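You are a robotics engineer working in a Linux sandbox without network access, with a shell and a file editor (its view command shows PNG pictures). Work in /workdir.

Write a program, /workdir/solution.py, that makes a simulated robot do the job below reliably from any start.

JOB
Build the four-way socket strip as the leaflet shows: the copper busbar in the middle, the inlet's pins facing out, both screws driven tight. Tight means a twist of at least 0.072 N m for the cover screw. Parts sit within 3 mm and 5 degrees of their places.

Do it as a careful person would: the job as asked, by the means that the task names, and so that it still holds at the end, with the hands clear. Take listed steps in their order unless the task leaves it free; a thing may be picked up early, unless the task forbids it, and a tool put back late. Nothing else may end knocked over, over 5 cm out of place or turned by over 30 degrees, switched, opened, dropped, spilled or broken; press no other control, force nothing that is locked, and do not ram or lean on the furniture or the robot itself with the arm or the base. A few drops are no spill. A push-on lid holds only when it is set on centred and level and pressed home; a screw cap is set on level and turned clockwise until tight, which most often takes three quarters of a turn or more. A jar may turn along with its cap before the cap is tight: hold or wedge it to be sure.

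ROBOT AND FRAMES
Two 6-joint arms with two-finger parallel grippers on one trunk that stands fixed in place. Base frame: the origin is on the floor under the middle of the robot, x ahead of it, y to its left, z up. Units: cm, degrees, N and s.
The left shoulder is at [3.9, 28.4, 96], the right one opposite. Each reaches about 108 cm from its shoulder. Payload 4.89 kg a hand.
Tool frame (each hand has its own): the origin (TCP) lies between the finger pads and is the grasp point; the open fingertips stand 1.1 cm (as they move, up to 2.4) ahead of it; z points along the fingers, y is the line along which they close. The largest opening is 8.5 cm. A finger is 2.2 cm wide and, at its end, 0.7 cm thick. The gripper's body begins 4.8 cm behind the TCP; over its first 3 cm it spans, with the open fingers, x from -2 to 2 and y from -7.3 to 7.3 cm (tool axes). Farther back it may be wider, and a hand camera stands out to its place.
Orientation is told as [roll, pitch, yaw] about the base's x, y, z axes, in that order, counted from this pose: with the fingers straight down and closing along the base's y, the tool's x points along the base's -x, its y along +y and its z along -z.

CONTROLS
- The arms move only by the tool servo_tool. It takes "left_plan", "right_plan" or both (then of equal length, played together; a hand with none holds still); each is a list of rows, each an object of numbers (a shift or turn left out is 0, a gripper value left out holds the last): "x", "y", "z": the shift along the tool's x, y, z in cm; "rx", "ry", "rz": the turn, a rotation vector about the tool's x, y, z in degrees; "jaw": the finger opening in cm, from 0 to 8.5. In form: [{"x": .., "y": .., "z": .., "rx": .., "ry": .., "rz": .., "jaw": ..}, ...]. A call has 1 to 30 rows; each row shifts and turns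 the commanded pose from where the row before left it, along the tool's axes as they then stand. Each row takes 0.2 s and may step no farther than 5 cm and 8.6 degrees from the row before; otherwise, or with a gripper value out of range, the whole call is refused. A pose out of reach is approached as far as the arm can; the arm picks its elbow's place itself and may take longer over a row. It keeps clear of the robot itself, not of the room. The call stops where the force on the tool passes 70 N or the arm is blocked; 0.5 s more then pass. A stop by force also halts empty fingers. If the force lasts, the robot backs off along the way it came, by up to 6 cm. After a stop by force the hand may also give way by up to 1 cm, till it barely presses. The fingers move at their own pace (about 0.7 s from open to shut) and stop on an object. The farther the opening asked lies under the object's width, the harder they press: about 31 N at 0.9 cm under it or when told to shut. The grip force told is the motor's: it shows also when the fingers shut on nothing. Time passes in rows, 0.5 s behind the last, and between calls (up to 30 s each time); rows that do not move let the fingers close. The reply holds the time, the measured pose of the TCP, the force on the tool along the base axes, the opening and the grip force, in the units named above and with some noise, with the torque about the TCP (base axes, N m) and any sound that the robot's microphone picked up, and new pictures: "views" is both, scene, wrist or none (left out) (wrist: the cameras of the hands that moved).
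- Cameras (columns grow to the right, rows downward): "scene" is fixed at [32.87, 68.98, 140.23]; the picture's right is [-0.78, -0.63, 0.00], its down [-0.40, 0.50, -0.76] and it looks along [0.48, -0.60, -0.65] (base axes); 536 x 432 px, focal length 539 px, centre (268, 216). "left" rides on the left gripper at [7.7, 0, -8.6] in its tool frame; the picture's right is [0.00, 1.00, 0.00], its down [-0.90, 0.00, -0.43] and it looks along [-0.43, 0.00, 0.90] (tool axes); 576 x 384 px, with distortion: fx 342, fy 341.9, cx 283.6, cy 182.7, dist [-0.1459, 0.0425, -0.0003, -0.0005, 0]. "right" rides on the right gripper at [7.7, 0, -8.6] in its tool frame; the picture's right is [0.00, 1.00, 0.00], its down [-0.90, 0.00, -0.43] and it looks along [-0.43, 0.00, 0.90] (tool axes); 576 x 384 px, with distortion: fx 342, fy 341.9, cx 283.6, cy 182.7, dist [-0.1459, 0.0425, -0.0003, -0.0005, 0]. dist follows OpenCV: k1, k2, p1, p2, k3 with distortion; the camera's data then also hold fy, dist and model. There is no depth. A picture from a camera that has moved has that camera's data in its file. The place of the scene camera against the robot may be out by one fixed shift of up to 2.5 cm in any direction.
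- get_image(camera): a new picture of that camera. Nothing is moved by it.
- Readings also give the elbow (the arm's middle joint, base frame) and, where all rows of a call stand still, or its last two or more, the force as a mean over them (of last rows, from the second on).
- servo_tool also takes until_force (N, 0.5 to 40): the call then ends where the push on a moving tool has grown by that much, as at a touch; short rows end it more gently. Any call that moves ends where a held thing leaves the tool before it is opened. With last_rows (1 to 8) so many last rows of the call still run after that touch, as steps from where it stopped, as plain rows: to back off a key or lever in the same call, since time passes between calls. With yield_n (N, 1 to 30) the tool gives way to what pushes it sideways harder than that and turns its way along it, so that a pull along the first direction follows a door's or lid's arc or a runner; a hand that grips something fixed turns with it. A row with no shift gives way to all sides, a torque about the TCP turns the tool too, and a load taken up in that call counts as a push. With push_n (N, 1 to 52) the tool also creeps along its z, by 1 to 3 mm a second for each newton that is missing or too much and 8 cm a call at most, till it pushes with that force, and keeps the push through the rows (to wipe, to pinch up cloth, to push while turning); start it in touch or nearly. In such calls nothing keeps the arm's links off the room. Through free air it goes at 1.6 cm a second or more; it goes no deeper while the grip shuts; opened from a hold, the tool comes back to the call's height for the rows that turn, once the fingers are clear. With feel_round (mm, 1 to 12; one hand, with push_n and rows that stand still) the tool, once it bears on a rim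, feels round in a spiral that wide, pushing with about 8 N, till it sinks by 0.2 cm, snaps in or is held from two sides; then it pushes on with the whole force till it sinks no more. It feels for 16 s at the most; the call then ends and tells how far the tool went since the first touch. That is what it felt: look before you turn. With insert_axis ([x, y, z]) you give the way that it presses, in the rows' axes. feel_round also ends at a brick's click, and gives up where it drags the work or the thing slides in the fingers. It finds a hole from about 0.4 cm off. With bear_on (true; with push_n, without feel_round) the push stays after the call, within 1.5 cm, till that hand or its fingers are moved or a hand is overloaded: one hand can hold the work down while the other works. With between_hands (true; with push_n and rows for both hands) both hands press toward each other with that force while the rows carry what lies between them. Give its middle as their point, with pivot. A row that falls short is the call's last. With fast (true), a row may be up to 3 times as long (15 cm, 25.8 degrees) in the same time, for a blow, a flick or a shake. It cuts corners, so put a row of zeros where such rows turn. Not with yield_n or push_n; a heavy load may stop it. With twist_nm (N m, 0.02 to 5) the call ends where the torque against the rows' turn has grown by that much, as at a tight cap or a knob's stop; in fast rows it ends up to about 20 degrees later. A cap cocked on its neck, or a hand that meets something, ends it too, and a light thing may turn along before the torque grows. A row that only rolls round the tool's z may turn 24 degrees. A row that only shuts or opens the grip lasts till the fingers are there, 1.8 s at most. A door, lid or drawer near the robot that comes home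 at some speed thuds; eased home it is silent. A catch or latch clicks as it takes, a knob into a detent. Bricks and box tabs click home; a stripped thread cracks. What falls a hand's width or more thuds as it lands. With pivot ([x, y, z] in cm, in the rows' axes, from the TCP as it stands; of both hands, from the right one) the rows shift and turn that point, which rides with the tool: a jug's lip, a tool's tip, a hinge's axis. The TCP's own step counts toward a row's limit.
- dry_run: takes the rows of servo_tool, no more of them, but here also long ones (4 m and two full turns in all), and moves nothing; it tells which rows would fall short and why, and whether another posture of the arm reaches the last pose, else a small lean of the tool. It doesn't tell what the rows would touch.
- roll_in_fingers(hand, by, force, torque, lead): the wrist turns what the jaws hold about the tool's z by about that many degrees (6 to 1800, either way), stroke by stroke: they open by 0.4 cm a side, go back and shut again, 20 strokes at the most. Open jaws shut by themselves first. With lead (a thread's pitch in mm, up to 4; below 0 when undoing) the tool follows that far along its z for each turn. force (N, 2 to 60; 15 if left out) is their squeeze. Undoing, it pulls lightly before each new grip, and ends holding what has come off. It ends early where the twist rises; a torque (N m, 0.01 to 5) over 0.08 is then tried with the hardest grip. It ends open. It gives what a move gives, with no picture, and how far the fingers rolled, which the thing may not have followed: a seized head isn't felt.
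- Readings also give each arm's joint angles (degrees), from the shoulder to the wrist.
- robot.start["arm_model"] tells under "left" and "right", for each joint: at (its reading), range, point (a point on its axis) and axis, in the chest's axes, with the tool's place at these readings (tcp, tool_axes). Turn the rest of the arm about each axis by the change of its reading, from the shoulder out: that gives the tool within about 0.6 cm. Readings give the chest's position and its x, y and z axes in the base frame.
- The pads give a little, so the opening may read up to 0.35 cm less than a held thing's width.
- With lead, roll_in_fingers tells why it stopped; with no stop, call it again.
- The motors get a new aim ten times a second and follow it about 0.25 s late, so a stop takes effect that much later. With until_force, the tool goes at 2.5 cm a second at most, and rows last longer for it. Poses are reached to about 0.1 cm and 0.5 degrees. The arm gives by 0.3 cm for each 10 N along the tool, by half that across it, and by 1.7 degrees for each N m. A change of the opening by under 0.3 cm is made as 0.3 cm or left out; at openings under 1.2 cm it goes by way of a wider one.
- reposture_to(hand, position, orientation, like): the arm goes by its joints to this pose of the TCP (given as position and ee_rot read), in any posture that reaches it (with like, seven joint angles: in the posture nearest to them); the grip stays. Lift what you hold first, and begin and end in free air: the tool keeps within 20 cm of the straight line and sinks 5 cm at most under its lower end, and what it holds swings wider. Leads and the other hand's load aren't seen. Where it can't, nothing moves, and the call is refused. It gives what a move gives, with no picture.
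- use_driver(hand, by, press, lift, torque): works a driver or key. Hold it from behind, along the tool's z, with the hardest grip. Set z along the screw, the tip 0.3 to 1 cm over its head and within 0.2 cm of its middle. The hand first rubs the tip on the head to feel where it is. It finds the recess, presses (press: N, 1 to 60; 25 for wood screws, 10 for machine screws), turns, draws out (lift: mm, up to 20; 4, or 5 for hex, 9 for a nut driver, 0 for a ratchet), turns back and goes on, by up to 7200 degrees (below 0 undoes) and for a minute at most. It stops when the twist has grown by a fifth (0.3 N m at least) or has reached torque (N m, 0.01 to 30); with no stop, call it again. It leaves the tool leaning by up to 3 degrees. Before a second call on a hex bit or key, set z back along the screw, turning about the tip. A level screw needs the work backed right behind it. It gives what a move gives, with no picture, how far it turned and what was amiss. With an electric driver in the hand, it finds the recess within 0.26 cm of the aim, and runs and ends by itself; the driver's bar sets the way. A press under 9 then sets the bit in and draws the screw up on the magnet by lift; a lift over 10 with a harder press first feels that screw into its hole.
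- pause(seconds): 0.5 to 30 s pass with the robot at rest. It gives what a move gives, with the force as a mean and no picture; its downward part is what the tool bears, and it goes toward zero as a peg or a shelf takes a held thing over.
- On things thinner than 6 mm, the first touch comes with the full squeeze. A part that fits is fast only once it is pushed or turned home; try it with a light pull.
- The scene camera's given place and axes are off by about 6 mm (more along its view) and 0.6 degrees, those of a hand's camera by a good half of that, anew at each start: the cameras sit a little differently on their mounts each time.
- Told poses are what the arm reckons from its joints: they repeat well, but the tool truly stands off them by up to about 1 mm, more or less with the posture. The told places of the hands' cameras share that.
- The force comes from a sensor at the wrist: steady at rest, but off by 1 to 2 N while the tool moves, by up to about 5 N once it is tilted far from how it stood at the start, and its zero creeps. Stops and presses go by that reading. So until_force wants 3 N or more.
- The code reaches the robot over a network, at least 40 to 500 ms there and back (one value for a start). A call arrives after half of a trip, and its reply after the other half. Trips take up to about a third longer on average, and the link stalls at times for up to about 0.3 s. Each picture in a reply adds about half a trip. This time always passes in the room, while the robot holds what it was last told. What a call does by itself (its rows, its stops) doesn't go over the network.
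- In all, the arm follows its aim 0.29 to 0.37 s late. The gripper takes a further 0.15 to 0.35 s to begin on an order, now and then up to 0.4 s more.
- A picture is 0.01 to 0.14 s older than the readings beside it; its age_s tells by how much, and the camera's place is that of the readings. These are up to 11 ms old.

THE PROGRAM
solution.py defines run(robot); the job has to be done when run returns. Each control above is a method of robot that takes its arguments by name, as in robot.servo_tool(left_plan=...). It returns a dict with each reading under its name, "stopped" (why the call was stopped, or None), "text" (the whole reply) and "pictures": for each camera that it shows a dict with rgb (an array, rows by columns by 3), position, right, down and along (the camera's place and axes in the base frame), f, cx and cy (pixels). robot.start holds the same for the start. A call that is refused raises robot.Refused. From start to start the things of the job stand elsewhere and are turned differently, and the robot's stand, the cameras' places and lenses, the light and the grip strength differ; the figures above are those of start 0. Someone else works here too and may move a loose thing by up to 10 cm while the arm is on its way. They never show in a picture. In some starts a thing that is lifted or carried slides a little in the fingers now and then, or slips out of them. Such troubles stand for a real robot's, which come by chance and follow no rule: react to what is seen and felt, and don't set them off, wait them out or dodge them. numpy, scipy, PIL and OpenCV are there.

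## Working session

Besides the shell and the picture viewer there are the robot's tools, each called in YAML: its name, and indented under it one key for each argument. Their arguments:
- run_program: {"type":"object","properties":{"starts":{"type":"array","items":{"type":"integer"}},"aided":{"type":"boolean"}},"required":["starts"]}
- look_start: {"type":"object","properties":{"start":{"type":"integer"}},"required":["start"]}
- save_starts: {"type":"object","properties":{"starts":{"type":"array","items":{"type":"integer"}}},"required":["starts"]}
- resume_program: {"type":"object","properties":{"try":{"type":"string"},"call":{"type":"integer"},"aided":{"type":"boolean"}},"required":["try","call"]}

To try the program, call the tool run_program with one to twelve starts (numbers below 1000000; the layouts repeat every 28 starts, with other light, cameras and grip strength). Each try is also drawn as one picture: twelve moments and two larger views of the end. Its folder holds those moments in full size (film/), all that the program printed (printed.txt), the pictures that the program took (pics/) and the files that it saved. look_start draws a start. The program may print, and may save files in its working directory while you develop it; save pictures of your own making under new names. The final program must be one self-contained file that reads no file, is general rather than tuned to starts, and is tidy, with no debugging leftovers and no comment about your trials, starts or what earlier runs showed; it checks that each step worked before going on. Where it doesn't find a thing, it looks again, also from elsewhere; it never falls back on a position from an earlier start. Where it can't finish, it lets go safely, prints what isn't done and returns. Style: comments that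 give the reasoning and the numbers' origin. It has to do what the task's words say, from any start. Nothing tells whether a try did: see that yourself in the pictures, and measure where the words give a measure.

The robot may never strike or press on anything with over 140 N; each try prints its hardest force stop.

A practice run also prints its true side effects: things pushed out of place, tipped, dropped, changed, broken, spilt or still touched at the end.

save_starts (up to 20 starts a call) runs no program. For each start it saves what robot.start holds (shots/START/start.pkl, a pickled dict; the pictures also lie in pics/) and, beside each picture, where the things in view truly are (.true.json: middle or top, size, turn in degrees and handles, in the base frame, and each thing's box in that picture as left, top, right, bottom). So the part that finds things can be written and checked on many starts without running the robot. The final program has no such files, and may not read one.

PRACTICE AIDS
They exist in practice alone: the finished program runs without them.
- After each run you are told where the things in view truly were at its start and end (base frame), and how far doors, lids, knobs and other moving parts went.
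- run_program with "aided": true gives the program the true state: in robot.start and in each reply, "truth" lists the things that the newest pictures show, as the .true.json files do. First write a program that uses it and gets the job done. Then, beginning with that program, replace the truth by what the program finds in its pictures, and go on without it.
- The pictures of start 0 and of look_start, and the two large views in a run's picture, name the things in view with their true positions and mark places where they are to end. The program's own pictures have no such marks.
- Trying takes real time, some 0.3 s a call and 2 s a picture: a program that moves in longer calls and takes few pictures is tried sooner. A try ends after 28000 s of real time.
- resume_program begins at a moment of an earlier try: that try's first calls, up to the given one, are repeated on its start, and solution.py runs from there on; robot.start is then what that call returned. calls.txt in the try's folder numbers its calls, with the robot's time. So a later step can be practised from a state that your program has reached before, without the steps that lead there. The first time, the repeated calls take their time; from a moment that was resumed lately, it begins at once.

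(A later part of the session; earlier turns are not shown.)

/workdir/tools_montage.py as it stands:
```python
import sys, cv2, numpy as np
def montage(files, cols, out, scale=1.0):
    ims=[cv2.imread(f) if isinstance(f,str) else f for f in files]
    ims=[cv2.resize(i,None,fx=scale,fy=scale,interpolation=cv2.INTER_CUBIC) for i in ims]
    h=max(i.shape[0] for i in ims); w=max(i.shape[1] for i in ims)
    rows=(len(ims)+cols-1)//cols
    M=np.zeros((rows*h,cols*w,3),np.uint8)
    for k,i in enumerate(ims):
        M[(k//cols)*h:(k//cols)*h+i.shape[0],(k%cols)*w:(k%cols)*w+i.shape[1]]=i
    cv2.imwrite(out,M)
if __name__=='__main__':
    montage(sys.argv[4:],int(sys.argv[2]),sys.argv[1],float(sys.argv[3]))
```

```bash
cd /workdir; cat dev/vis0.py; cat dev/x_common.py; cat dev/cal0.py
```

```text
exec(open('/workdir/src/10_geometry.py').read())
import pickle
def rect(x,y,sx,sy): return np.array([[x-sx/2,y-sy/2],[x+sx/2,y-sy/2],[x+sx/2,y+sy/2],[x-sx/2,y+sy/2]])
def disc(x,y,d,n=20):
    a=np.arange(n)*2*np.pi/n
    return np.c_[x+d/2*np.cos(a),y+d/2*np.sin(a)]
class Shape:
    def __init__(s,step=0.2):
        s.step=step; s.solids=[]; s.rows=[]; s.names=[]; s.corners=[]
    def edge(s,a,b,n1,n2,smooth=False,bright=(0,0,0),name=''):
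        a,b=np.array(a,float),np.array(b,float); L=np.linalg.norm(b-a); n=max(1,round(L/s.step))
        for t in (np.arange(n)+.5)/n:
            s.rows.append(np.r_[a+t*(b-a),(b-a)/L,n1,n2,bright,smooth]); s.names.append(name)
    def prism(s,poly,z0,z1,name='',foot=True,bright=False):
        nxt=np.roll(poly,-1,0); out=unit(np.c_[(nxt-poly)[:,1],-(nxt-poly)[:,0],np.zeros(len(poly))])
        s.solids.append((np.vstack([out,UP,-UP]),np.r_[(out[:,:2]*poly).sum(1),z1,-z0]))
        s.corners.append(np.vstack([np.c_[poly,np.full(len(poly),z)] for z in (z0,z1)]))
        for i,(a,b) in enumerate(zip(poly,nxt)):
            k=i if len(poly)<=4 else ''
            s.edge([*a,z1],[*b,z1],out[i],UP,name=f'{name}.top{k}',bright=-out[i]*bright)
            if foot: s.edge([*a,z0],[*b,z0],out[i],-UP,name=f'{name}.foot{k}')
            s.edge([*a,z0],[*a,z1],out[i],out[i-1],len(poly)>8,name=f'{name}.side{k}')
        return s
    def rim(s,poly,z,name='',bright=True):
        nxt=np.roll(poly,-1,0); out=unit(np.c_[(nxt-poly)[:,1],-(nxt-poly)[:,0],np.zeros(len(poly))])
        for i,(a,b) in enumerate(zip(poly,nxt)):
            s.edge([*a,z],[*b,z],UP,UP,bright=out[i]*bright,name=f'{name}.rim{i if len(poly)<=4 else ""}')
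        return s
    def done(s):
        r=np.array(s.rows); s.P,s.D,s.N1,s.N2,s.B=[r[:,3*i:3*i+3] for i in range(5)]; s.smooth=r[:,15]>0; s.names=np.array(s.names); return s
    def hides(s,P,eye,shrink=0.02):
        hid=np.zeros(len(P),bool); ray=eye-P
        for N,d in s.solids:
            gap=d-shrink-P@N.T; rate=ray@N.T
            with np.errstate(divide='ignore',invalid='ignore'): t=gap/rate
            enter=np.where(rate<0,t,-np.inf).max(1); leave=np.where(rate>0,t,np.inf).min(1)
            hid|=(np.maximum(enter,0)<np.minimum(leave,1))&~((rate==0)&(gap<0)).any(1)
        return hid
    def visible(s,eye):
        v=unit(eye-s.P); f1=(v*s.N1).sum(1)>0; f2=(v*s.N2).sum(1)>0
        i=np.flatnonzero(np.where(s.smooth,f1!=f2,f1|f2))
        return i[~s.hides(s.P[i],eye)]
class View:
    def __init__(s,pic,mask=None):
        s.pic=pic; T=np.eye(4); T[:3,:3]=np.c_[pic['right'],pic['down'],pic['along']]; T[:3,3]=pic['position']
        u,_,v=np.linalg.svd(T[:3,:3]); T[:3,:3]=u@v; s.told=T
        s.img=cv2.GaussianBlur(pic['rgb'].astype(np.float32),(0,0),0.7); s.mask=mask
    def pixels(s,q,k=1):
        pic=s.pic; z=np.maximum(q[...,2],0.1); x=q[...,0]/z; y=q[...,1]/z
        k1,k2,p1,p2,k3=pic.get('dist',np.zeros(5)); r=np.minimum(x*x+y*y,2.0); g=1+r*(k1+r*(k2+r*k3))
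        return np.stack([k*pic['f']*(x*g+2*p1*x*y+p2*(r+2*x*x))+pic['cx'],k*pic.get('fy',pic['f'])*(y*g+p1*(r+2*y*y)+2*p2*x*y)+pic['cy']],-1)
    def match(s,shape,C,reach,k=1):
        i=shape.visible(inverse(C)[:3,3]); uv=s.pixels(apply(C,shape.P[i]),k)
        ok=(uv[:,0]>reach+3)&(uv[:,0]<573-reach)&(uv[:,1]>reach+3)&(uv[:,1]<381-reach)
        i,uv=i[ok],uv[ok]
        if s.mask is not None:
            ok=~s.mask[uv[:,1].astype(int),uv[:,0].astype(int)]; i,uv=i[ok],uv[ok]
        if len(i)==0: return i,uv,uv,np.zeros(0)
        t=unit(s.pixels(apply(C,shape.P[i]+.01*shape.D[i]),k)-uv); n=np.c_[-t[:,1],t[:,0]]
        sign=np.sign(((s.pixels(apply(C,shape.P[i]+.01*shape.B[i]),k)-uv)*n).sum(1))
        off=np.arange(-reach-1,reach+1.01,.5); prof=0
        for a in (-1,0,1):
            g=(uv[:,None]+off[None,:,None]*n[:,None]+a*t[:,None]).astype(np.float32)
            prof=prof+cv2.remap(s.img,g[...,0],g[...,1],cv2.INTER_CUBIC)/3
        d=prof[:,2:]-prof[:,:-2]; mag=np.linalg.norm(d,axis=2)
        mag=np.where(sign[:,None]==0,mag,np.maximum(sign[:,None]*d.sum(2)/1.732,0)); off=off[1:-1]
        m=mag[:,1:-1]; peak=(m>=mag[:,:-2])&(m>mag[:,2:])
        j=np.argmax(peak*np.sqrt(m)*np.exp(-.5*(off[1:-1]/reach)**2),1)+1; r=np.arange(len(i))
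        a,b,c=mag[r,j-1],mag[r,j],mag[r,j+1]
        at=off[j]+.5*np.clip(.5*(a-c)/np.minimum(a-2*b+c,-1e-6),-1,1)
        w=peak[r,j-1]*np.clip((b-2)/8,0,1)
        return i,uv+at[:,None]*n,n,w
def fit(shape,views,cams,x0,sigma,reaches=(6,4,3,2,2,2),kf=None):
    x=np.array(x0,float); x0=x.copy(); sigma=np.array(sigma,float)
    K=(lambda x:1+x[kf]) if kf is not None else (lambda x:1)
    for reach in reaches:
        sh=shape(x) if callable(shape) else shape
        M=[v.match(sh,C,reach,K(x)) for v,C in zip(views,cams(x))]
        def res(x): return np.concatenate([((v.pixels(apply(C,sh.P[i]),K(x))-t)*n).sum(1) for v,C,(i,t,n,w) in zip(views,cams(x),M)])
        w0=np.concatenate([m[3] for m in M]); r=res(x)
        J=np.array([(res(x+e*1e-3)-r)/1e-3 for e in np.eye(len(x))]).T; dx=np.zeros(len(x))
        for it in range(6):
            w=w0/(1+((r+J@dx)/(reach*.25))**2)
            dx=np.linalg.solve(J.T@(J*w[:,None])+np.diag(1/sigma**2),-J.T@(w*r)-(x-x0)/sigma**2)
        x=x+dx
    return x,M,res(x),w0
def finger_mask(pic):
    m=np.zeros((384,576),np.uint8)
    cv2.fillPoly(m,[np.array([[0,330],[30,320],[70,270],[120,230],[160,230],[166,290],[135,384],[0,384]]),np.array([[576,330],[540,320],[480,270],[430,230],[390,230],[384,290],[420,384],[576,384]])],1)
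    return m>0
def draw(v,shape,C,scale=2,k=1,im=None,col=(0,0,255)):
    if im is None: im=cv2.resize(v.pic['rgb'][:,:,::-1],None,fx=scale,fy=scale,interpolation=cv2.INTER_CUBIC)
    i=shape.visible(inverse(C)[:3,3])
    for u in v.pixels(apply(C,shape.P[i]),k): cv2.circle(im,tuple(int(round(a)) for a in ((u+.5)*scale-.5)*16),12,col,-1,cv2.LINE_AA,4)
    return im
def report(shape,views,cams,M,r,w,planes=True):
    """per edge group: best-fit 3D shift perpendicular to the edge"""
    rows={}; o=0
    for v,C,(i,t,n,ww) in zip(views,cams,M):
        rr=r[o:o+len(i)]; o+=len(i); uv=v.pixels(apply(C,shape.P[i]))
        out=np.where((np.abs(shape.B[i]).sum(1)>0)[:,None]&(shape.N1[i][:,2:]>.9),shape.B[i],shape.N1[i])
        J=np.stack([((v.pixels(apply(C,shape.P[i]+.01*e))-uv)*n).sum(1)/.01 for e in (out,UP)],1)
        for a,nm in enumerate(shape.names[i]): rows.setdefault(nm,[]).append((*J[a],rr[a],ww[a]))
    res={}
    for nm,l in rows.items():
        l=np.array(l); J=l[:,:2]; d=np.zeros(2)
        for it in range(8):
            ww=l[:,3]/(1+((l[:,2]+J@d)/.4)**2); d=np.linalg.solve(J.T@(J*ww[:,None])+np.diag([1,100 if planes else 1e7]),-J.T@(ww*l[:,2]))
        res[nm]=(d,ww.sum())
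    return res
import numpy as np, math, cv2, pickle, time
from scipy.spatial.transform import Rotation as Rot
R0=np.diag([-1.,1.,-1.])
def rpy(r,p,y): return Rot.from_euler('xyz',[r,p,y],degrees=True).as_matrix()@R0
class H:
    def __init__(s,robot,name):
        s.robot=robot; s.name=name; s.upd(robot.start); s.sync(); s.log=[]
    def upd(s,r):
        s.r=r; s.p=np.array(r[s.name+'_position'],float); s.R=rpy(*r[s.name+'_ee_rot'])
    def sync(s): s.cp=s.p.copy(); s.cR=s.R.copy()
    def rows(s,p,R,step=4.5,turn=8.0):
        p=np.array(p,float); d=p-s.cp; rv=Rot.from_matrix(s.cR.T@R).as_rotvec(degrees=True)
        n=max(1,math.ceil(np.linalg.norm(d)/step),math.ceil(np.linalg.norm(rv)/turn))
        out=[]; Rc=s.cR
        for i in range(n):
            l=Rc.T@d/n; out.append(dict(x=l[0],y=l[1],z=l[2],rx=rv[0]/n,ry=rv[1]/n,rz=rv[2]/n))
            Rc=Rc@Rot.from_rotvec(rv/n,degrees=True).as_matrix()
        s.cp=p; s.cR=R
        return [{k:float(v) for k,v in o.items()} for o in out]
    def go(s,p=None,R=None,jaw=None,step=4.5,turn=8.0,**kw):
        rows=s.rows(s.cp if p is None else p,s.cR if R is None else R,step,turn)
        if jaw is not None: rows[0]['jaw']=jaw
        while rows:
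            k=dict(kw)
            if len(rows)>30: k.pop('views',None)
            r=s.robot.servo_tool(**{s.name+'_plan':rows[:30]},**k); rows=rows[30:]
            s.upd(r)
            if r['stopped'] or 'out of reach' in r['text']: print('STOP',r['stopped'],[l for l in r['text'].split('\n') if 'reach' in l]); s.sync(); break
        return r
    def shot(s,tag):
        r=s.robot.get_image(camera=s.name); pic=r['pictures'][s.name]
        pickle.dump(dict(pic=pic,p=s.p,R=s.R,r={k:v for k,v in r.items() if k!='pictures'},last={k:v for k,v in s.r.items() if k!='pictures'}),open(f'{tag}.pkl','wb'))
        cv2.imwrite(f'{tag}.png',pic['rgb'][:,:,::-1].copy())
        return r
    def look(s,target,dist,yaw=0,pitch=0,**kw):
        R=rpy(0,pitch,yaw); along=R@np.array([-.43,0,.903]); cam=np.array(target)-along*dist
        return s.go(cam-R@np.array([7.7,0,-8.6]),R,**kw)
exec(open('/workdir/dev/vis0.py').read())
Z=1.0
R=dict(inlet=[-15.07,0,1.65,2.85],surge=[-12.2,1.35,1.45,1.25],cut=[-12.2,-1.25,1.45,1.65],rock=[-9.2,0,2.25,3.05])
for j,y in enumerate((-1.4,0,1.4)): R[f'gr{j}']=[4.9,y,14.3,.65]
for j,x in enumerate((-1.7,2.7,7.1,11.5)):
    R[f'sa{j}']=[x,2.2,3.05,.35]; R[f'sb{j}']=[x,-2.2,3.05,.35]
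def base():
    s=Shape().prism(rect(0,0,32,5.4),0,Z,'plate',bright=True)
    for k,v in R.items(): s.rim(rect(*v),Z,k)
    s.rim(disc(-6.2,-1.7,1.2),Z,'lens')
    for j,x in enumerate((-6.2,14.8)): s.prism(disc(x,0,1.2),Z,3.4,f'boss{j}',foot=False).rim(disc(x,0,.45),3.4,f'hole{j}')
    return s.done()
views=[]
for k in range(11):
    pic=pickle.load(open(f'/workdir/runs/005_start0/base_{k}.pkl','rb'))['pic']; views.append(View(pic,finger_mask(pic)))
def cams(x): 
    T=flat(76.9+x[0],6.6+x[1],74+x[2],-95+x[3]); D=pose(x[4:7],x[7:10])
    return [inverse(v.told@D)@T for v in views]
x=np.zeros(11)
for rnd in range(4):
    s=base()
    x,M,r,w=fit(s,views,cams,x,[1,1,1,2,.5,.5,.5,1,1,1,1e-5 if rnd<3 else .01],(10,8,6,4,3,2,2) if rnd==0 else (2,2,2),kf=10)
    print(np.round(x,3),np.median(np.abs(r[w>.5])))
    rep=report(s,views,cams(x),M,r,w,False)
    for k,v in R.items():
        d=[rep[f'{k}.rim{i}'][0][0] for i in range(4)]
        v[0]+=(d[1]-d[3])/2; v[1]+=(d[2]-d[0])/2; v[2]+=d[1]+d[3]; v[3]+=d[0]+d[2]
for k,v in R.items(): print(k,np.round(v,3))
for k,v in report(s,views,cams(x),M,r,w).items():
    if k.split('.')[0] not in R: print(k,np.round(v[0],3),int(v[1]))
o=0
for k,m in enumerate(M):
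    xx,_,rr,ww=fit(s,[views[k]],lambda y:[cams(x)[k]@flat(y[0],y[1],0,y[2])],[0,0,0],[1,1,1],(2,2,2))
    print(k,np.round(xx,3),np.median(np.abs(rr[ww>.5])))
cv2.imwrite('/workdir/tmp/m.png',np.vstack([draw(views[k],s,cams(x)[k],3,1+x[10])[y0*3:(y0+160)*3] for k,y0 in ((0,100),(6,110))]))
```

View /workdir/start0/pics/000_scene.png

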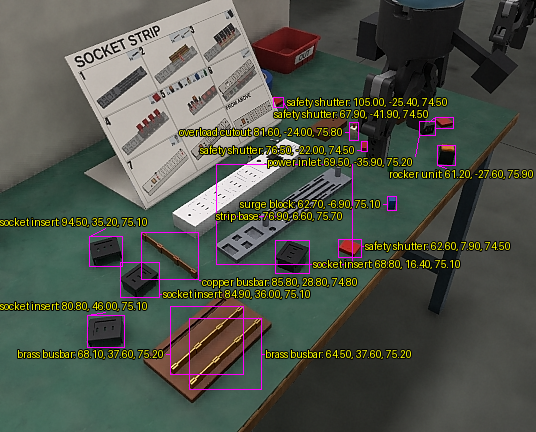

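```bash
cd /workdir; cat dev/mosaic.py; cat dev/cal1.py | head -80; ls runs/005_start0 runs/010_start0 survey/0 shots/0 shots/0/pics; python3 dev/mosaic.py tmp/m.png 0 6 10 11
```

```text
import sys; sys.path.insert(0,'/workdir/dev')
from rect import *
exec(open('/workdir/dev/vis0.py').read().split('def finger_mask')[1].split('def draw')[0].join(['def finger_mask','']))
def mosaic(s,sc=6):
    Y,X=np.meshgrid(np.arange(60,-70,-1/sc),np.arange(120,52,-1/sc)); P=np.stack([X,Y,np.full_like(X,74.8)],-1)
    out=np.zeros(X.shape+(3,),np.uint8); best=np.full(X.shape,1e9)
    for h in ('left','right'):
        for k in range(4):
            pic=pickle.load(open(f'/workdir/survey/{s}/{h}_{k}.pkl','rb'))['pic']; T=camT(pic); uv=proj(pic,T,P).astype(np.float32)
            im=cv2.remap(pic['rgb'][:,:,::-1].copy(),uv[...,0],uv[...,1],cv2.INTER_LINEAR)
            ok=cv2.remap((~finger_mask(pic)).astype(np.uint8),uv[...,0],uv[...,1],cv2.INTER_NEAREST)>0
            d=np.where(ok,np.linalg.norm(P-T[:3,3],axis=-1),1e9); m=d<best; out[m]=im[m]; best[m]=d[m]
    for sy in (42,-42):
        cv2.circle(out,(int((60-sy)*sc),int((120-6)*sc)),91*sc,(0,255,255),1)
    cv2.putText(out,str(s),(5,out.shape[0]-5),0,.8,(255,255,255),2)
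    return out
if __name__=='__main__':
    sys.path.insert(0,'/workdir'); from tools_montage import montage
    montage([mosaic(int(s),4) for s in sys.argv[2:]],3,sys.argv[1])
exec(open('/workdir/dev/vis0.py').read())
def V(f):
    pic=pickle.load(open(f'/workdir/runs/{f}.pkl','rb'))['pic']; return View(pic,finger_mask(pic))
cover=Shape().prism(rect(0,0,32,5.4),0,3,'cover').rim(rect(-9.2,0,2.3,3.1),3,'win')
for nm,x,y,d in (('hb',-12.2,-1.3,.8),('hl',-6.2,-1.7,.9),('hs',-6.2,0,.5),('hs2',14.8,0,.5)): cover.rim(disc(x,y,d),3,nm)
for j,x in enumerate((-1.8,2.6)):
    for k,y in enumerate((-1.1,0,1.1)): cover.rim(rect(x,y,.7,.25),3,f'sl{j}{k}')
cover.done()
objs=[('inlet',Shape(.1).prism(rect(0,0,1.6,2.8),0,2.4,'b').done(),(69.5,-35.9,-32),[f'005_start0/inlet_{k}' for k in range(4)]),
('cut',Shape(.1).prism(rect(0,0,1.4,1.6),0,2.7,'b').prism(disc(0,0,.64),2.7,3.7,'btn').done(),(81.6,-24,178),[f'005_start0/cut_{k}' for k in range(4)]),
('shut',Shape(.1).prism(rect(0,0,2.6,3),0,.9,'b').done(),(76.5,-22,-64),[f'005_start0/shut_{k}' for k in range(2)]),
('surge',Shape(.1).prism(rect(0,0,1.4,1.2),0,2.2,'b').done(),(62.7,-6.9,127),[f'005_start0/surge_{k}' for k in range(2)]),
('lens',Shape(.1).prism(disc(0,0,1.16),0,2.3,'b').prism(disc(0,0,.8),2.3,3.3,'tip',foot=False).done(),(68.6,-17.5,0),[f'005_start0/lens_{k}' for k in range(4)]),
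('rock',Shape(.1).prism(rect(0,0,2.2,3),0,3.1,'b').prism(rect(0,0,1.7,2.5),3.1,3.7,'key').done(),(61.2,-27.6,-62),['005_start0/rock_1','005_start0/shut_3','010_start0/drv_0']),
('cover',cover,(88,6.1,88),[f'010_start0/cov_{k}' for k in range(4)]+['010_start0/blk_0']),
]
def joint(objs):
    VV=[[V(f) for f in o[3]] for o in objs]; x=np.zeros(6+3*len(objs))
    def C(x,a): 
        D=pose(x[:3],x[3:6]); o=objs[a][2]; y=x[6+3*a:9+3*a]
        return [inverse(v.told@D)@flat(o[0]+y[0],o[1]+y[1],74,o[2]+y[2]) for v in VV[a]]
    sig=np.r_[[.4]*3,[.4]*3,[.05,.05,.5]*len(objs)]
    for reach in (10,8,6,4,3,2,2):
        M=[[v.match(objs[a][1],c,reach) for v,c in zip(VV[a],C(x,a))] for a in range(len(objs))]
        def res1(x,a): return np.concatenate([((v.pixels(apply(c,objs[a][1].P[i]))-t)*n).sum(1) for v,c,(i,t,n,w) in zip(VV[a],C(x,a),M[a])])
        res=lambda x:np.concatenate([res1(x,a) for a in range(len(objs))])
        w0=np.concatenate([m[3] for mm in M for m in mm]); r=res(x); J=np.array([(res(x+e*1e-3)-r)/1e-3 for e in np.eye(len(x))]).T; dx=np.zeros(len(x))
        for it in range(6):
            w=w0/(1+((r+J@dx)/(reach*.25))**2); dx=np.linalg.solve(J.T@(J*w[:,None])+np.diag(1/sig**2),-J.T@(w*r)-x/sig**2)
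        x=x+dx
    print(np.round(x,2)); ims=[]
    for a,o in enumerate(objs):
        rep=report(o[1],VV[a],C(x,a),M[a],res1(x,a),np.concatenate([m[3] for m in M[a]]))
        print(o[0],' '.join(f'{k}:{v[0][0]:.2f},{v[0][1]:.2f}' for k,v in rep.items() if v[1]>8 and not k.startswith('sl')))
        for v,c in list(zip(VV[a],C(x,a)))[:2]:
            im=draw(v,o[1],c,3)
            if o[0]!='cover':
                u=(v.pixels(apply(c,[0,0,1.5]))*3).astype(int); ims.append(im[max(0,u[1]-130):u[1]+130,u[0]-130:u[0]+130])
    return x,ims
if __name__=='__main__':
    x,ims=joint(objs); np.save('/workdir/tmp/calR.npy',x[:6])
    import sys; sys.path.insert(0,'/workdir'); from tools_montage import montage
    montage(ims,6,'/workdir/tmp/m.png')
    from rect import rect as rr
    D=pose(x[:3],x[3:6]); v=V('010_start0/cov_0'); a=rr(v.pic,v.told@D,(88,6.1),88,77,(-17,9),(-3.5,3.5),60)
    v=V('005_start0/base_3'); b=rr(v.pic,v.told@pose((.363,.088,.12),(-.135,.046,.136)),(88,6.1),88,77,(-9,17),(-3.5,3.5),60)
    cv2.imwrite('/workdir/tmp/m2.png',np.vstack([cv2.imread('/workdir/tmp/m.png'),a[:,:1560],b[:,:1560]]))
runs/005_start0:
base_0.pkl
base_0.png
base_1.pkl
base_1.png
base_10.pkl
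base_10.png
base_11.pkl
base_11.png
base_2.pkl
base_2.png
base_3.pkl
base_3.png
base_4.pkl
base_4.png
base_5.pkl
base_5.png
base_6.pkl
base_6.png
base_7.pkl
base_7.png
base_8.pkl
base_8.png
base_9.pkl
base_9.png
bus_0.pkl
bus_0.png
bus_1.pkl
bus_1.png
bus_2.pkl
bus_2.png
calls.txt
cut_0.pkl
cut_0.png
cut_1.pkl
cut_1.png
cut_2.pkl
cut_2.png
cut_3.pkl
cut_3.png
film
film.png
inlet_0.pkl
inlet_0.png
inlet_1.pkl
inlet_1.png
inlet_2.pkl
inlet_2.png
inlet_3.pkl
inlet_3.png
ins_0.pkl
ins_0.png
ins_1.pkl
ins_1.png
ins_2.pkl
ins_2.png
ins_3.pkl
ins_3.png
ins_4.pkl
ins_4.png
lens_0.pkl
lens_0.png
lens_1.pkl
lens_1.png
lens_2.pkl
lens_2.png
lens_3.pkl
lens_3.png
pics
printed.txt
rack.pkl
rack.png
rock_0.pkl
rock_0.png
rock_1.pkl
rock_1.png
rock_2.pkl
rock_2.png
rock_3.pkl
rock_3.png
shut_0.pkl
shut_0.png
shut_1.pkl
shut_1.png
shut_2.pkl
shut_2.png
shut_3.pkl
shut_3.png
solution.py
surge_0.pkl
surge_0.png
surge_1.pkl
surge_1.png
surge_2.pkl
surge_2.png
surge_3.pkl
surge_3.png

runs/010_start0:
blk_0.pkl
blk_0.png
calls.txt
cov_0.pkl
cov_0.png
cov_1.pkl
cov_1.png
cov_2.pkl
cov_2.png
cov_3.pkl
cov_3.png
drv_0.pkl
drv_0.png
drv_1.pkl
drv_1.png
drv_2.pkl
drv_2.png
film
film.png
hand_0.pkl
hand_0.png
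hand_2.pkl
hand_2.png
hand_4.pkl
hand_4.png
hand_6.pkl
hand_6.png
hand_8.5.pkl
hand_8.5.png
hand_side.pkl
hand_side.png
own_0.pkl
own_0.png
own_2.pkl
own_2.png
own_4.pkl
own_4.png
own_6.pkl
own_6.png
own_8.5.pkl
own_8.5.png
pics
printed.txt
solution.py

shots/0:
pics
start.pkl

shots/0/pics:
000_left.json
000_left.png
000_left.true.json
000_right.json
000_right.png
000_right.true.json
000_scene.json
000_scene.png
000_scene.true.json

survey/0:
calls.txt
film
film.png
left_0.pkl
left_0.png
left_1.pkl
left_1.png
left_2.pkl
left_2.png
left_3.pkl
left_3.png
pics
printed.txt
right_0.pkl
right_0.png
right_1.pkl
right_1.png
right_2.pkl
right_2.png
right_3.pkl
right_3.png
solution.py
```

View /workdir/tmp/m.png

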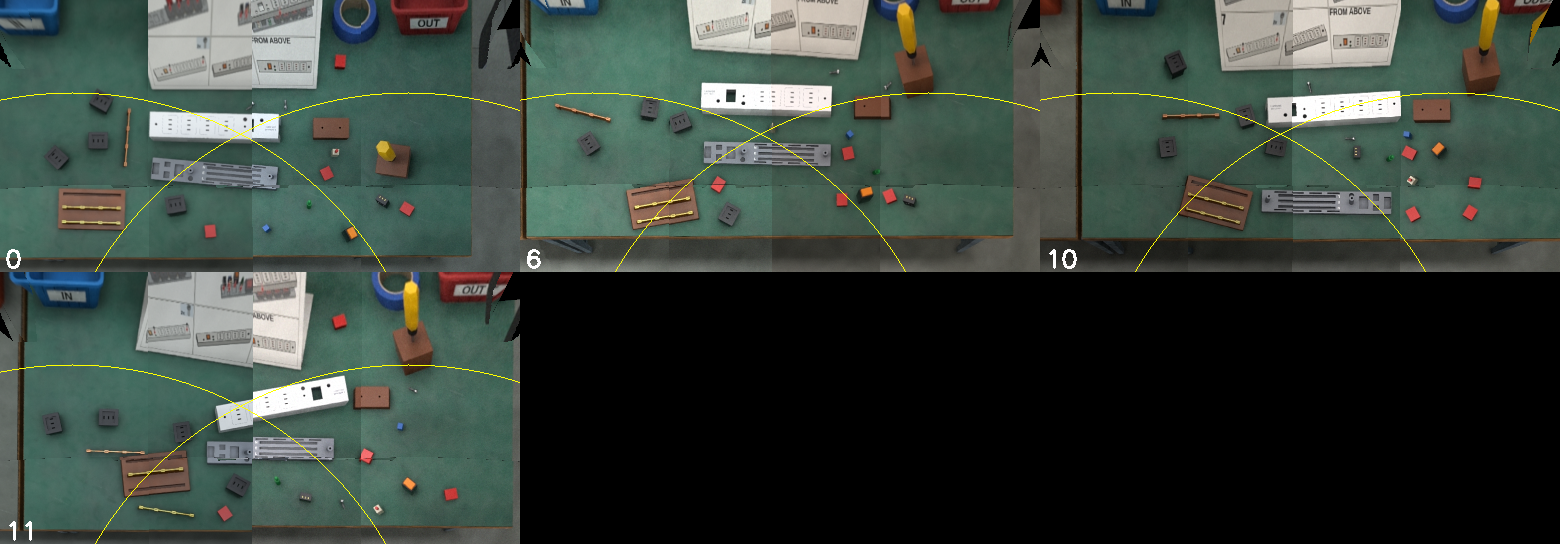

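```bash
cd /workdir; python3 dev/mosaic.py tmp/m1.png 1 2 3 4 5 7 8 9 12 13 14 15; python3 dev/mosaic.py tmp/m2.png 16 17 18 19 20 21 22 23 24 25 26 27; python3 tools_montage.py tmp/m3.png 3 1 runs/010_start0/{drv_0,drv_1,drv_2,blk_0,hand_side,hand_4,own_4,own_0,cov_1}.png
```

```text
(no output)
```

View /workdir/tmp/m1.png

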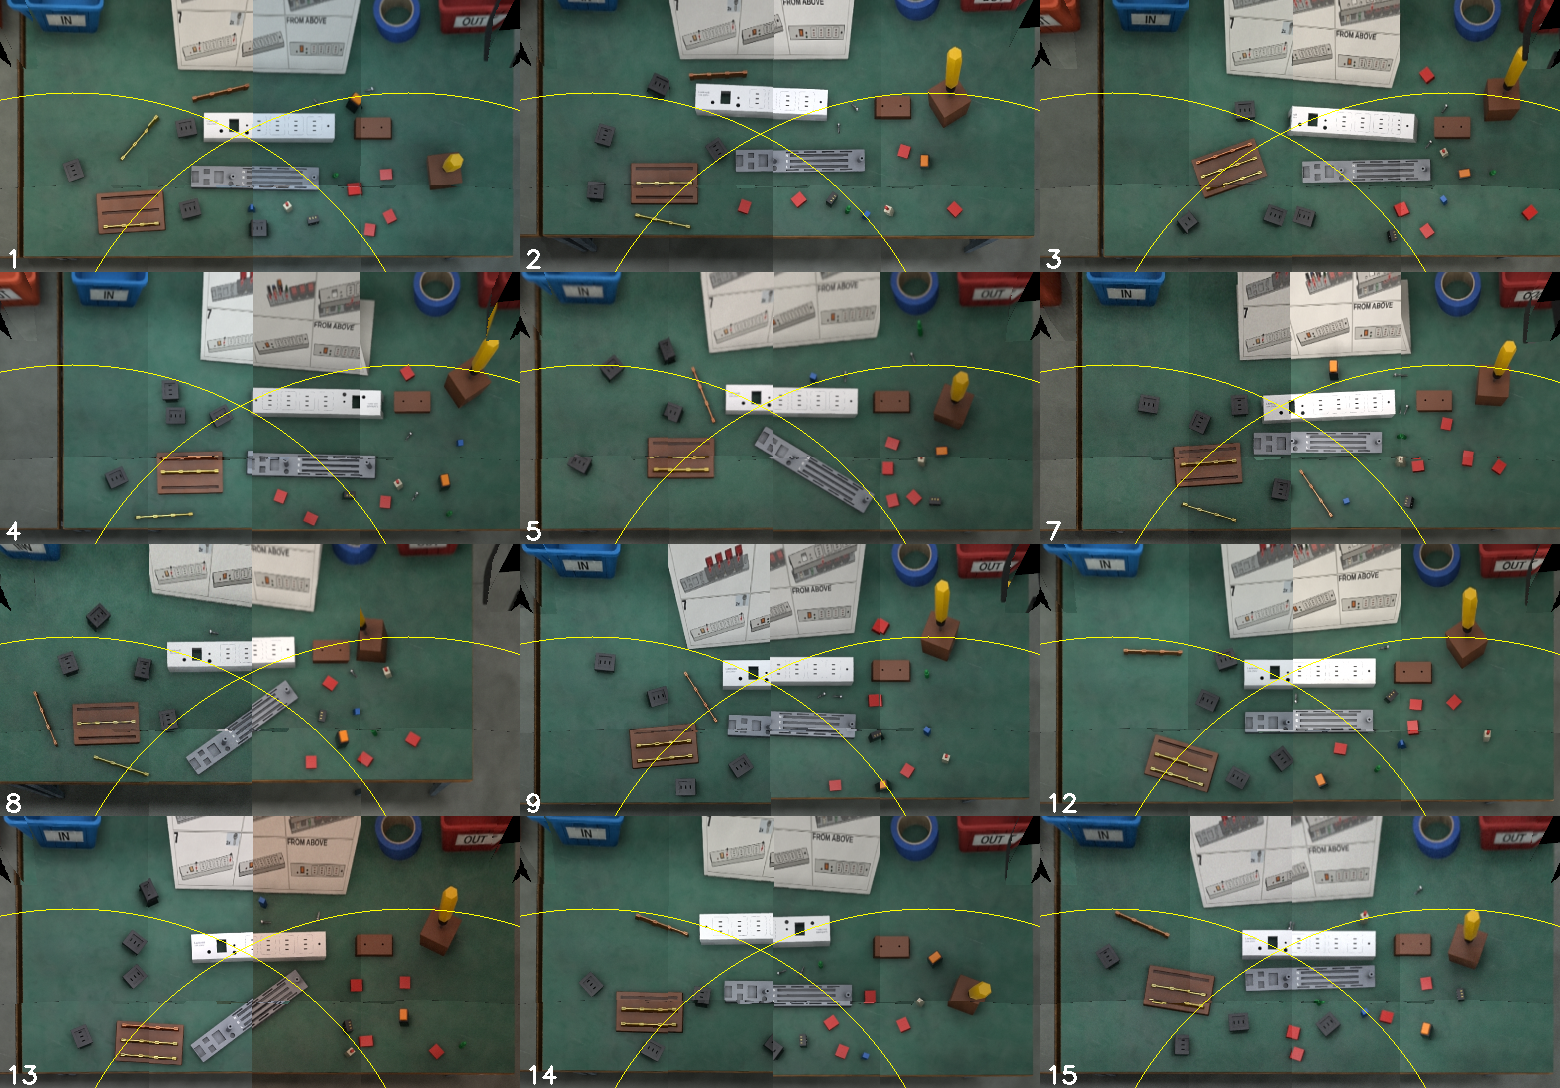

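View /workdir/tmp/m2.png

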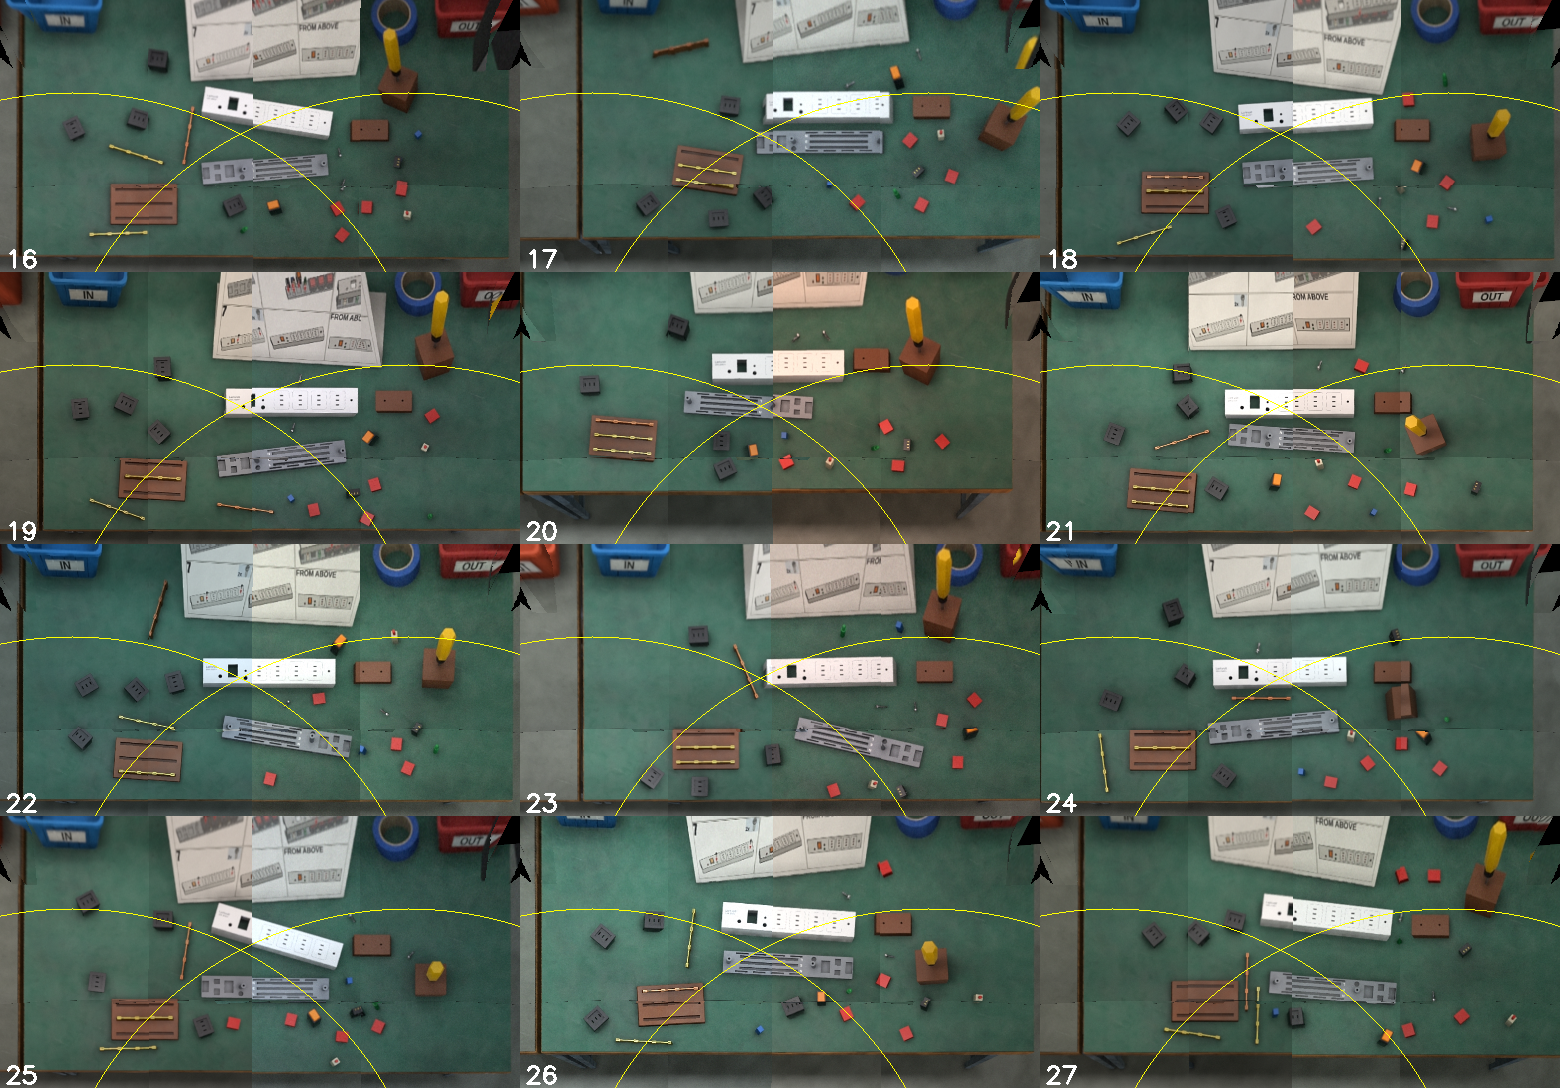

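View /workdir/tmp/m3.png

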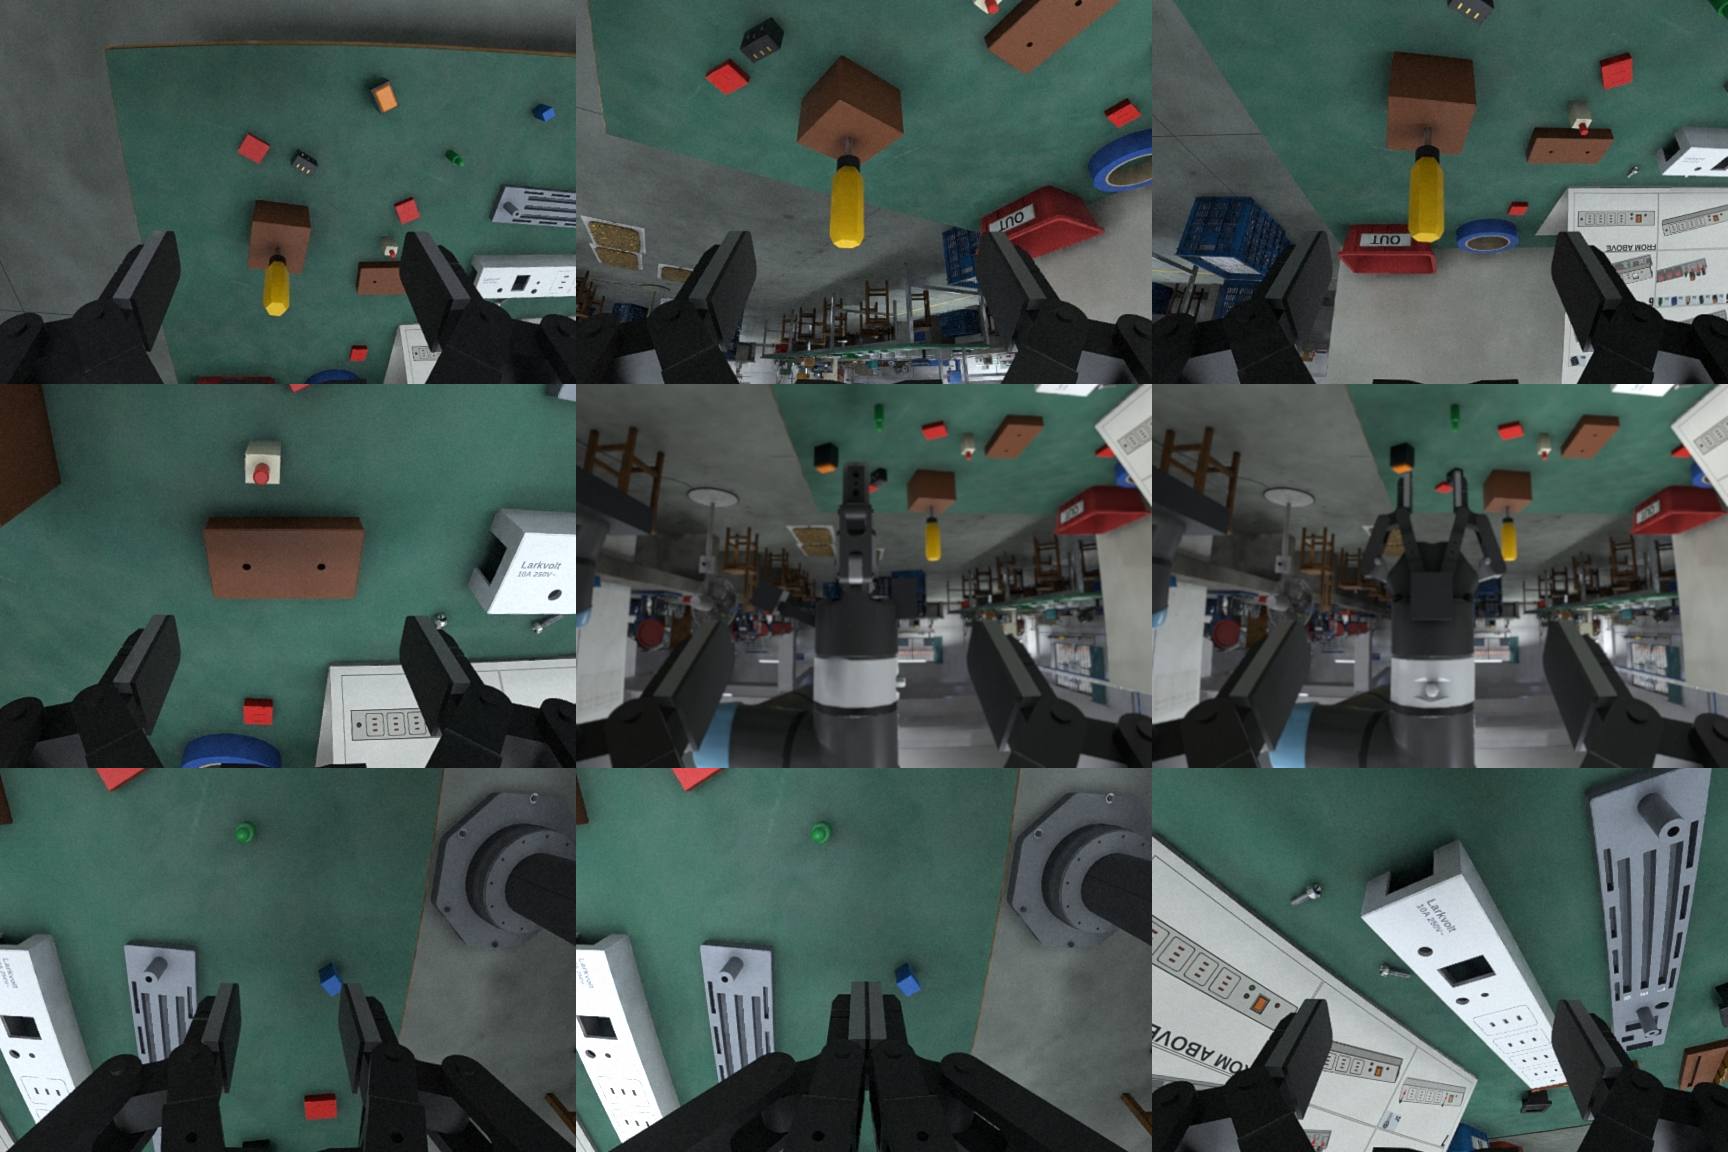

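```bash
cd /workdir; python3 -c "
import pickle,numpy as np
s=pickle.load(open('shots/0/start.pkl','rb'))
print(s.keys())
import pprint; pprint.pprint(s['arm_model'],width=200)
print(s['text'][:1500])
d=pickle.load(open('runs/010_start0/drv_1.pkl','rb'))
print(d['last'])
"; ls -la --time-style=full-iso runs/007_start{3,4,5,6,7,8}/printed.txt runs/007_start{3,4,5}/solution.py
```

```text
dict_keys(['stopped', 'text', 'time_s', 'left_position', 'left_ee_rot', 'left_force', 'left_moment', 'left_grip_width', 'left_grip_force', 'left_joint angles', 'left_elbow', 'right_position', 'right_ee_rot', 'right_force', 'right_moment', 'right_grip_width', 'right_grip_force', 'right_joint angles', 'right_elbow', 'chest position', 'chest axes', 'pictures', 'arm_model'])
{'left': {'at': [8.81, -0.25, 0.0, 99.86, 99.6, 90.0, 8.81],
          'axis': [[0.0, 0.0, -1.0], [0.1532, 0.9882, 0.0], [0.0, 0.0, 0.0], [0.1532, 0.9882, 0.0], [-0.1532, -0.9882, 0.0], [0.9882, -0.1532, -0.0002], [0.0002, 0.0, 1.0]],
          'point': [[6.0, 42.0, 0.0], [3.89, 28.36, 0.0], [3.89, 28.36, 0.0], [5.71, 41.34, 42.5], [43.9, 35.42, 35.95], [41.96, 22.87, 35.95], [51.84, 21.33, 25.95]],
          'range': [[-170.0, 170.0], [-95.0, 112.0], [0.0, 0.0], [2.0, 164.0], [-66.0, 273.0], [-170.0, 170.0], [-175.0, 175.0]],
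          'slides': [False, False, False, False, False, False, False],
          'tcp': [51.83, 21.33, 11.75],
          'tool_axes': [[-1.0, 0.0, 0.0002], [0.0, 1.0, 0.0], [-0.0002, 0.0, -1.0]]},
 'right': {'at': [11.88, 4.01, 0.0, 101.28, 105.28, 89.98, 11.88],
           'axis': [[0.0, 0.0, 1.0], [-0.2059, 0.9786, 0.0], [0.0, 0.0, 0.0], [-0.2059, 0.9786, 0.0], [0.2059, -0.9786, 0.0], [-0.9786, -0.2059, 0.0001], [-0.0001, 0.0004, -1.0]],
           'point': [[6.0, -42.0, 0.0], [3.16, -28.5, 0.0], [3.16, -28.5, 0.0], [8.76, -40.7, 42.4], [45.77, -32.92, 32.06], [43.15, -20.49, 32.06], [52.93, -18.43, 22.06]],
           'range': [[-170.0, 170.0], [-95.0, 112.0], [0.0, 0.0], [2.0, 164.0], [-66.0, 273.0], [-170.0, 170.0], [-175.0, 175.0]],
           'slides': [False, False, False, False, False, False, False],
           'tcp': [52.93, -18.42, 7.86],
           'tool_axes': [[-1.0, 0.0, 0.0001], [0.0, 1.0, 0.0004], [-0.0001, 0.0004, -1.0]]}}
time_s: 0.0
left_position: [51.84, 21.32, 107.73]
left_ee_rot: [0.0, 0.0, 0.0]
left_force: [0.0, 0.0, 0.0]
left_moment: [0.0, 0.0, 0.0]
left_grip_width: 8.52
left_grip_force: 0.0
left_joint angles: [8.8, -0.2, 0.0, 99.9, 99.6, 90.0, 8.8]
left_elbow: [5.7, 41.3, 138.49]
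right_position: [52.93, -18.43, 103.86]
right_ee_rot: [0.0, 0.0, 0.0]
right_force: [0.0, 0.0, 0.0]
right_moment: [0.0, 0.0, 0.0]
right_grip_width: 8.52
right_grip_force: 0.0
right_joint angles: [11.9, 4.0, 0.0, 101.3, 105.3, 90.0, 11.9]
right_elbow: [8.8, -40.69, 138.42]
chest position: [-0.01, -0.0, 96.0]
chest axes: [[1.0, 0.0, 0.0], [0.0, 1.0, 0.0], [0.0, 0.0, 1.0]]
{'stopped': None, 'text': "time_s: 9.3\nleft_position: [49.95, 45.05, 104.99]\nleft_ee_rot: [0.0, 0.0, 0.0]\nleft_force: [0.4, -0.9, -0.6]\nleft_moment: [0.13, 0.06, -0.01]\nleft_grip_width: 8.52\nleft_grip_force: 0.0\nleft_joint angles: [-21.7, -8.4, 0.0, 111.5, 103.0, 90.0, -21.7]\nleft_elbow: [0.5, 38.99, 138.01]\nright_position: [73.87, -27.37, 94.77]\nright_ee_rot: [0.0, -34.7, -60.1]\nright_force: [-0.7, -1.3, 2.2]\nright_moment: [0.26, 0.03, 0.19]\nright_grip_width: 8.52\nright_grip_force: 0.1\nright_joint angles: [11.9, 30.7, 0.0, 90.0, 132.7, 122.8, 68.5]\nright_elbow: [27.11, -36.8, 132.58]\nright joints allow a turn about the tool's z of: [100.0, -240.0]\nchest position: [-0.01, -0.0, 96.0]\nchest axes: [[1.0, 0.0, 0.0], [0.0, 1.0, 0.0], [0.0, 0.0, 1.0]]", 'time_s': 9.3, 'left_position': [49.95, 45.05, 104.99], 'left_ee_rot': [0.0, 0.0, 0.0], 'left_force': [0.4, -0.9, -0.6], 'left_moment': [0.13, 0.06, -0.01], 'left_grip_width': 8.52, 'left_grip_force': 0.0, 'left_joint angles': [-21.7, -8.4, 0.0, 111.5, 103.0, 90.0, -21.7], 'left_elbow': [0.5, 38.99, 138.01], 'right_position': [73.87, -27.37, 94.77], 'right_ee_rot': [0.0, -34.7, -60.1], 'right_force': [-0.7, -1.3, 2.2], 'right_moment': [0.26, 0.03, 0.19], 'right_grip_width': 8.52, 'right_grip_force': 0.1, 'right_joint angles': [11.9, 30.7, 0.0, 90.0, 132.7, 122.8, 68.5], 'right_elbow': [27.11, -36.8, 132.58], "right joints allow a turn about the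 tool's z of": [100.0, -240.0], 'chest position': [-0.01, -0.0, 96.0], 'chest axes': [[1.0, 0.0, 0.0], [0.0, 1.0, 0.0], [0.0, 0.0, 1.0]]}
-rw-r--r-- 1 agent agent    0 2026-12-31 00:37:14.632319277 +0000 runs/007_start3/printed.txt
-rw-r--r-- 1 agent agent 2424 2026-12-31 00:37:14.367615758 +0000 runs/007_start3/solution.py
-rw-r--r-- 1 agent agent    0 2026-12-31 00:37:14.528549585 +0000 runs/007_start4/printed.txt
-rw-r--r-- 1 agent agent 2424 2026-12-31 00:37:14.268153177 +0000 runs/007_start4/solution.py
-rw-r--r-- 1 agent agent    0 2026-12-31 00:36:39.260004547 +0000 runs/007_start5/printed.txt
-rw-r--r-- 1 agent agent 2424 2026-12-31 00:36:38.961585653 +0000 runs/007_start5/solution.py
-rw-r--r-- 1 agent agent    0 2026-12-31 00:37:11.812095150 +0000 runs/007_start6/printed.txt
-rw-r--r-- 1 agent agent    0 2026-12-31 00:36:57.122571833 +0000 runs/007_start7/printed.txt
-rw-r--r-- 1 agent agent    0 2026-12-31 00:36:39.135358528 +0000 runs/007_start8/printed.txt
```

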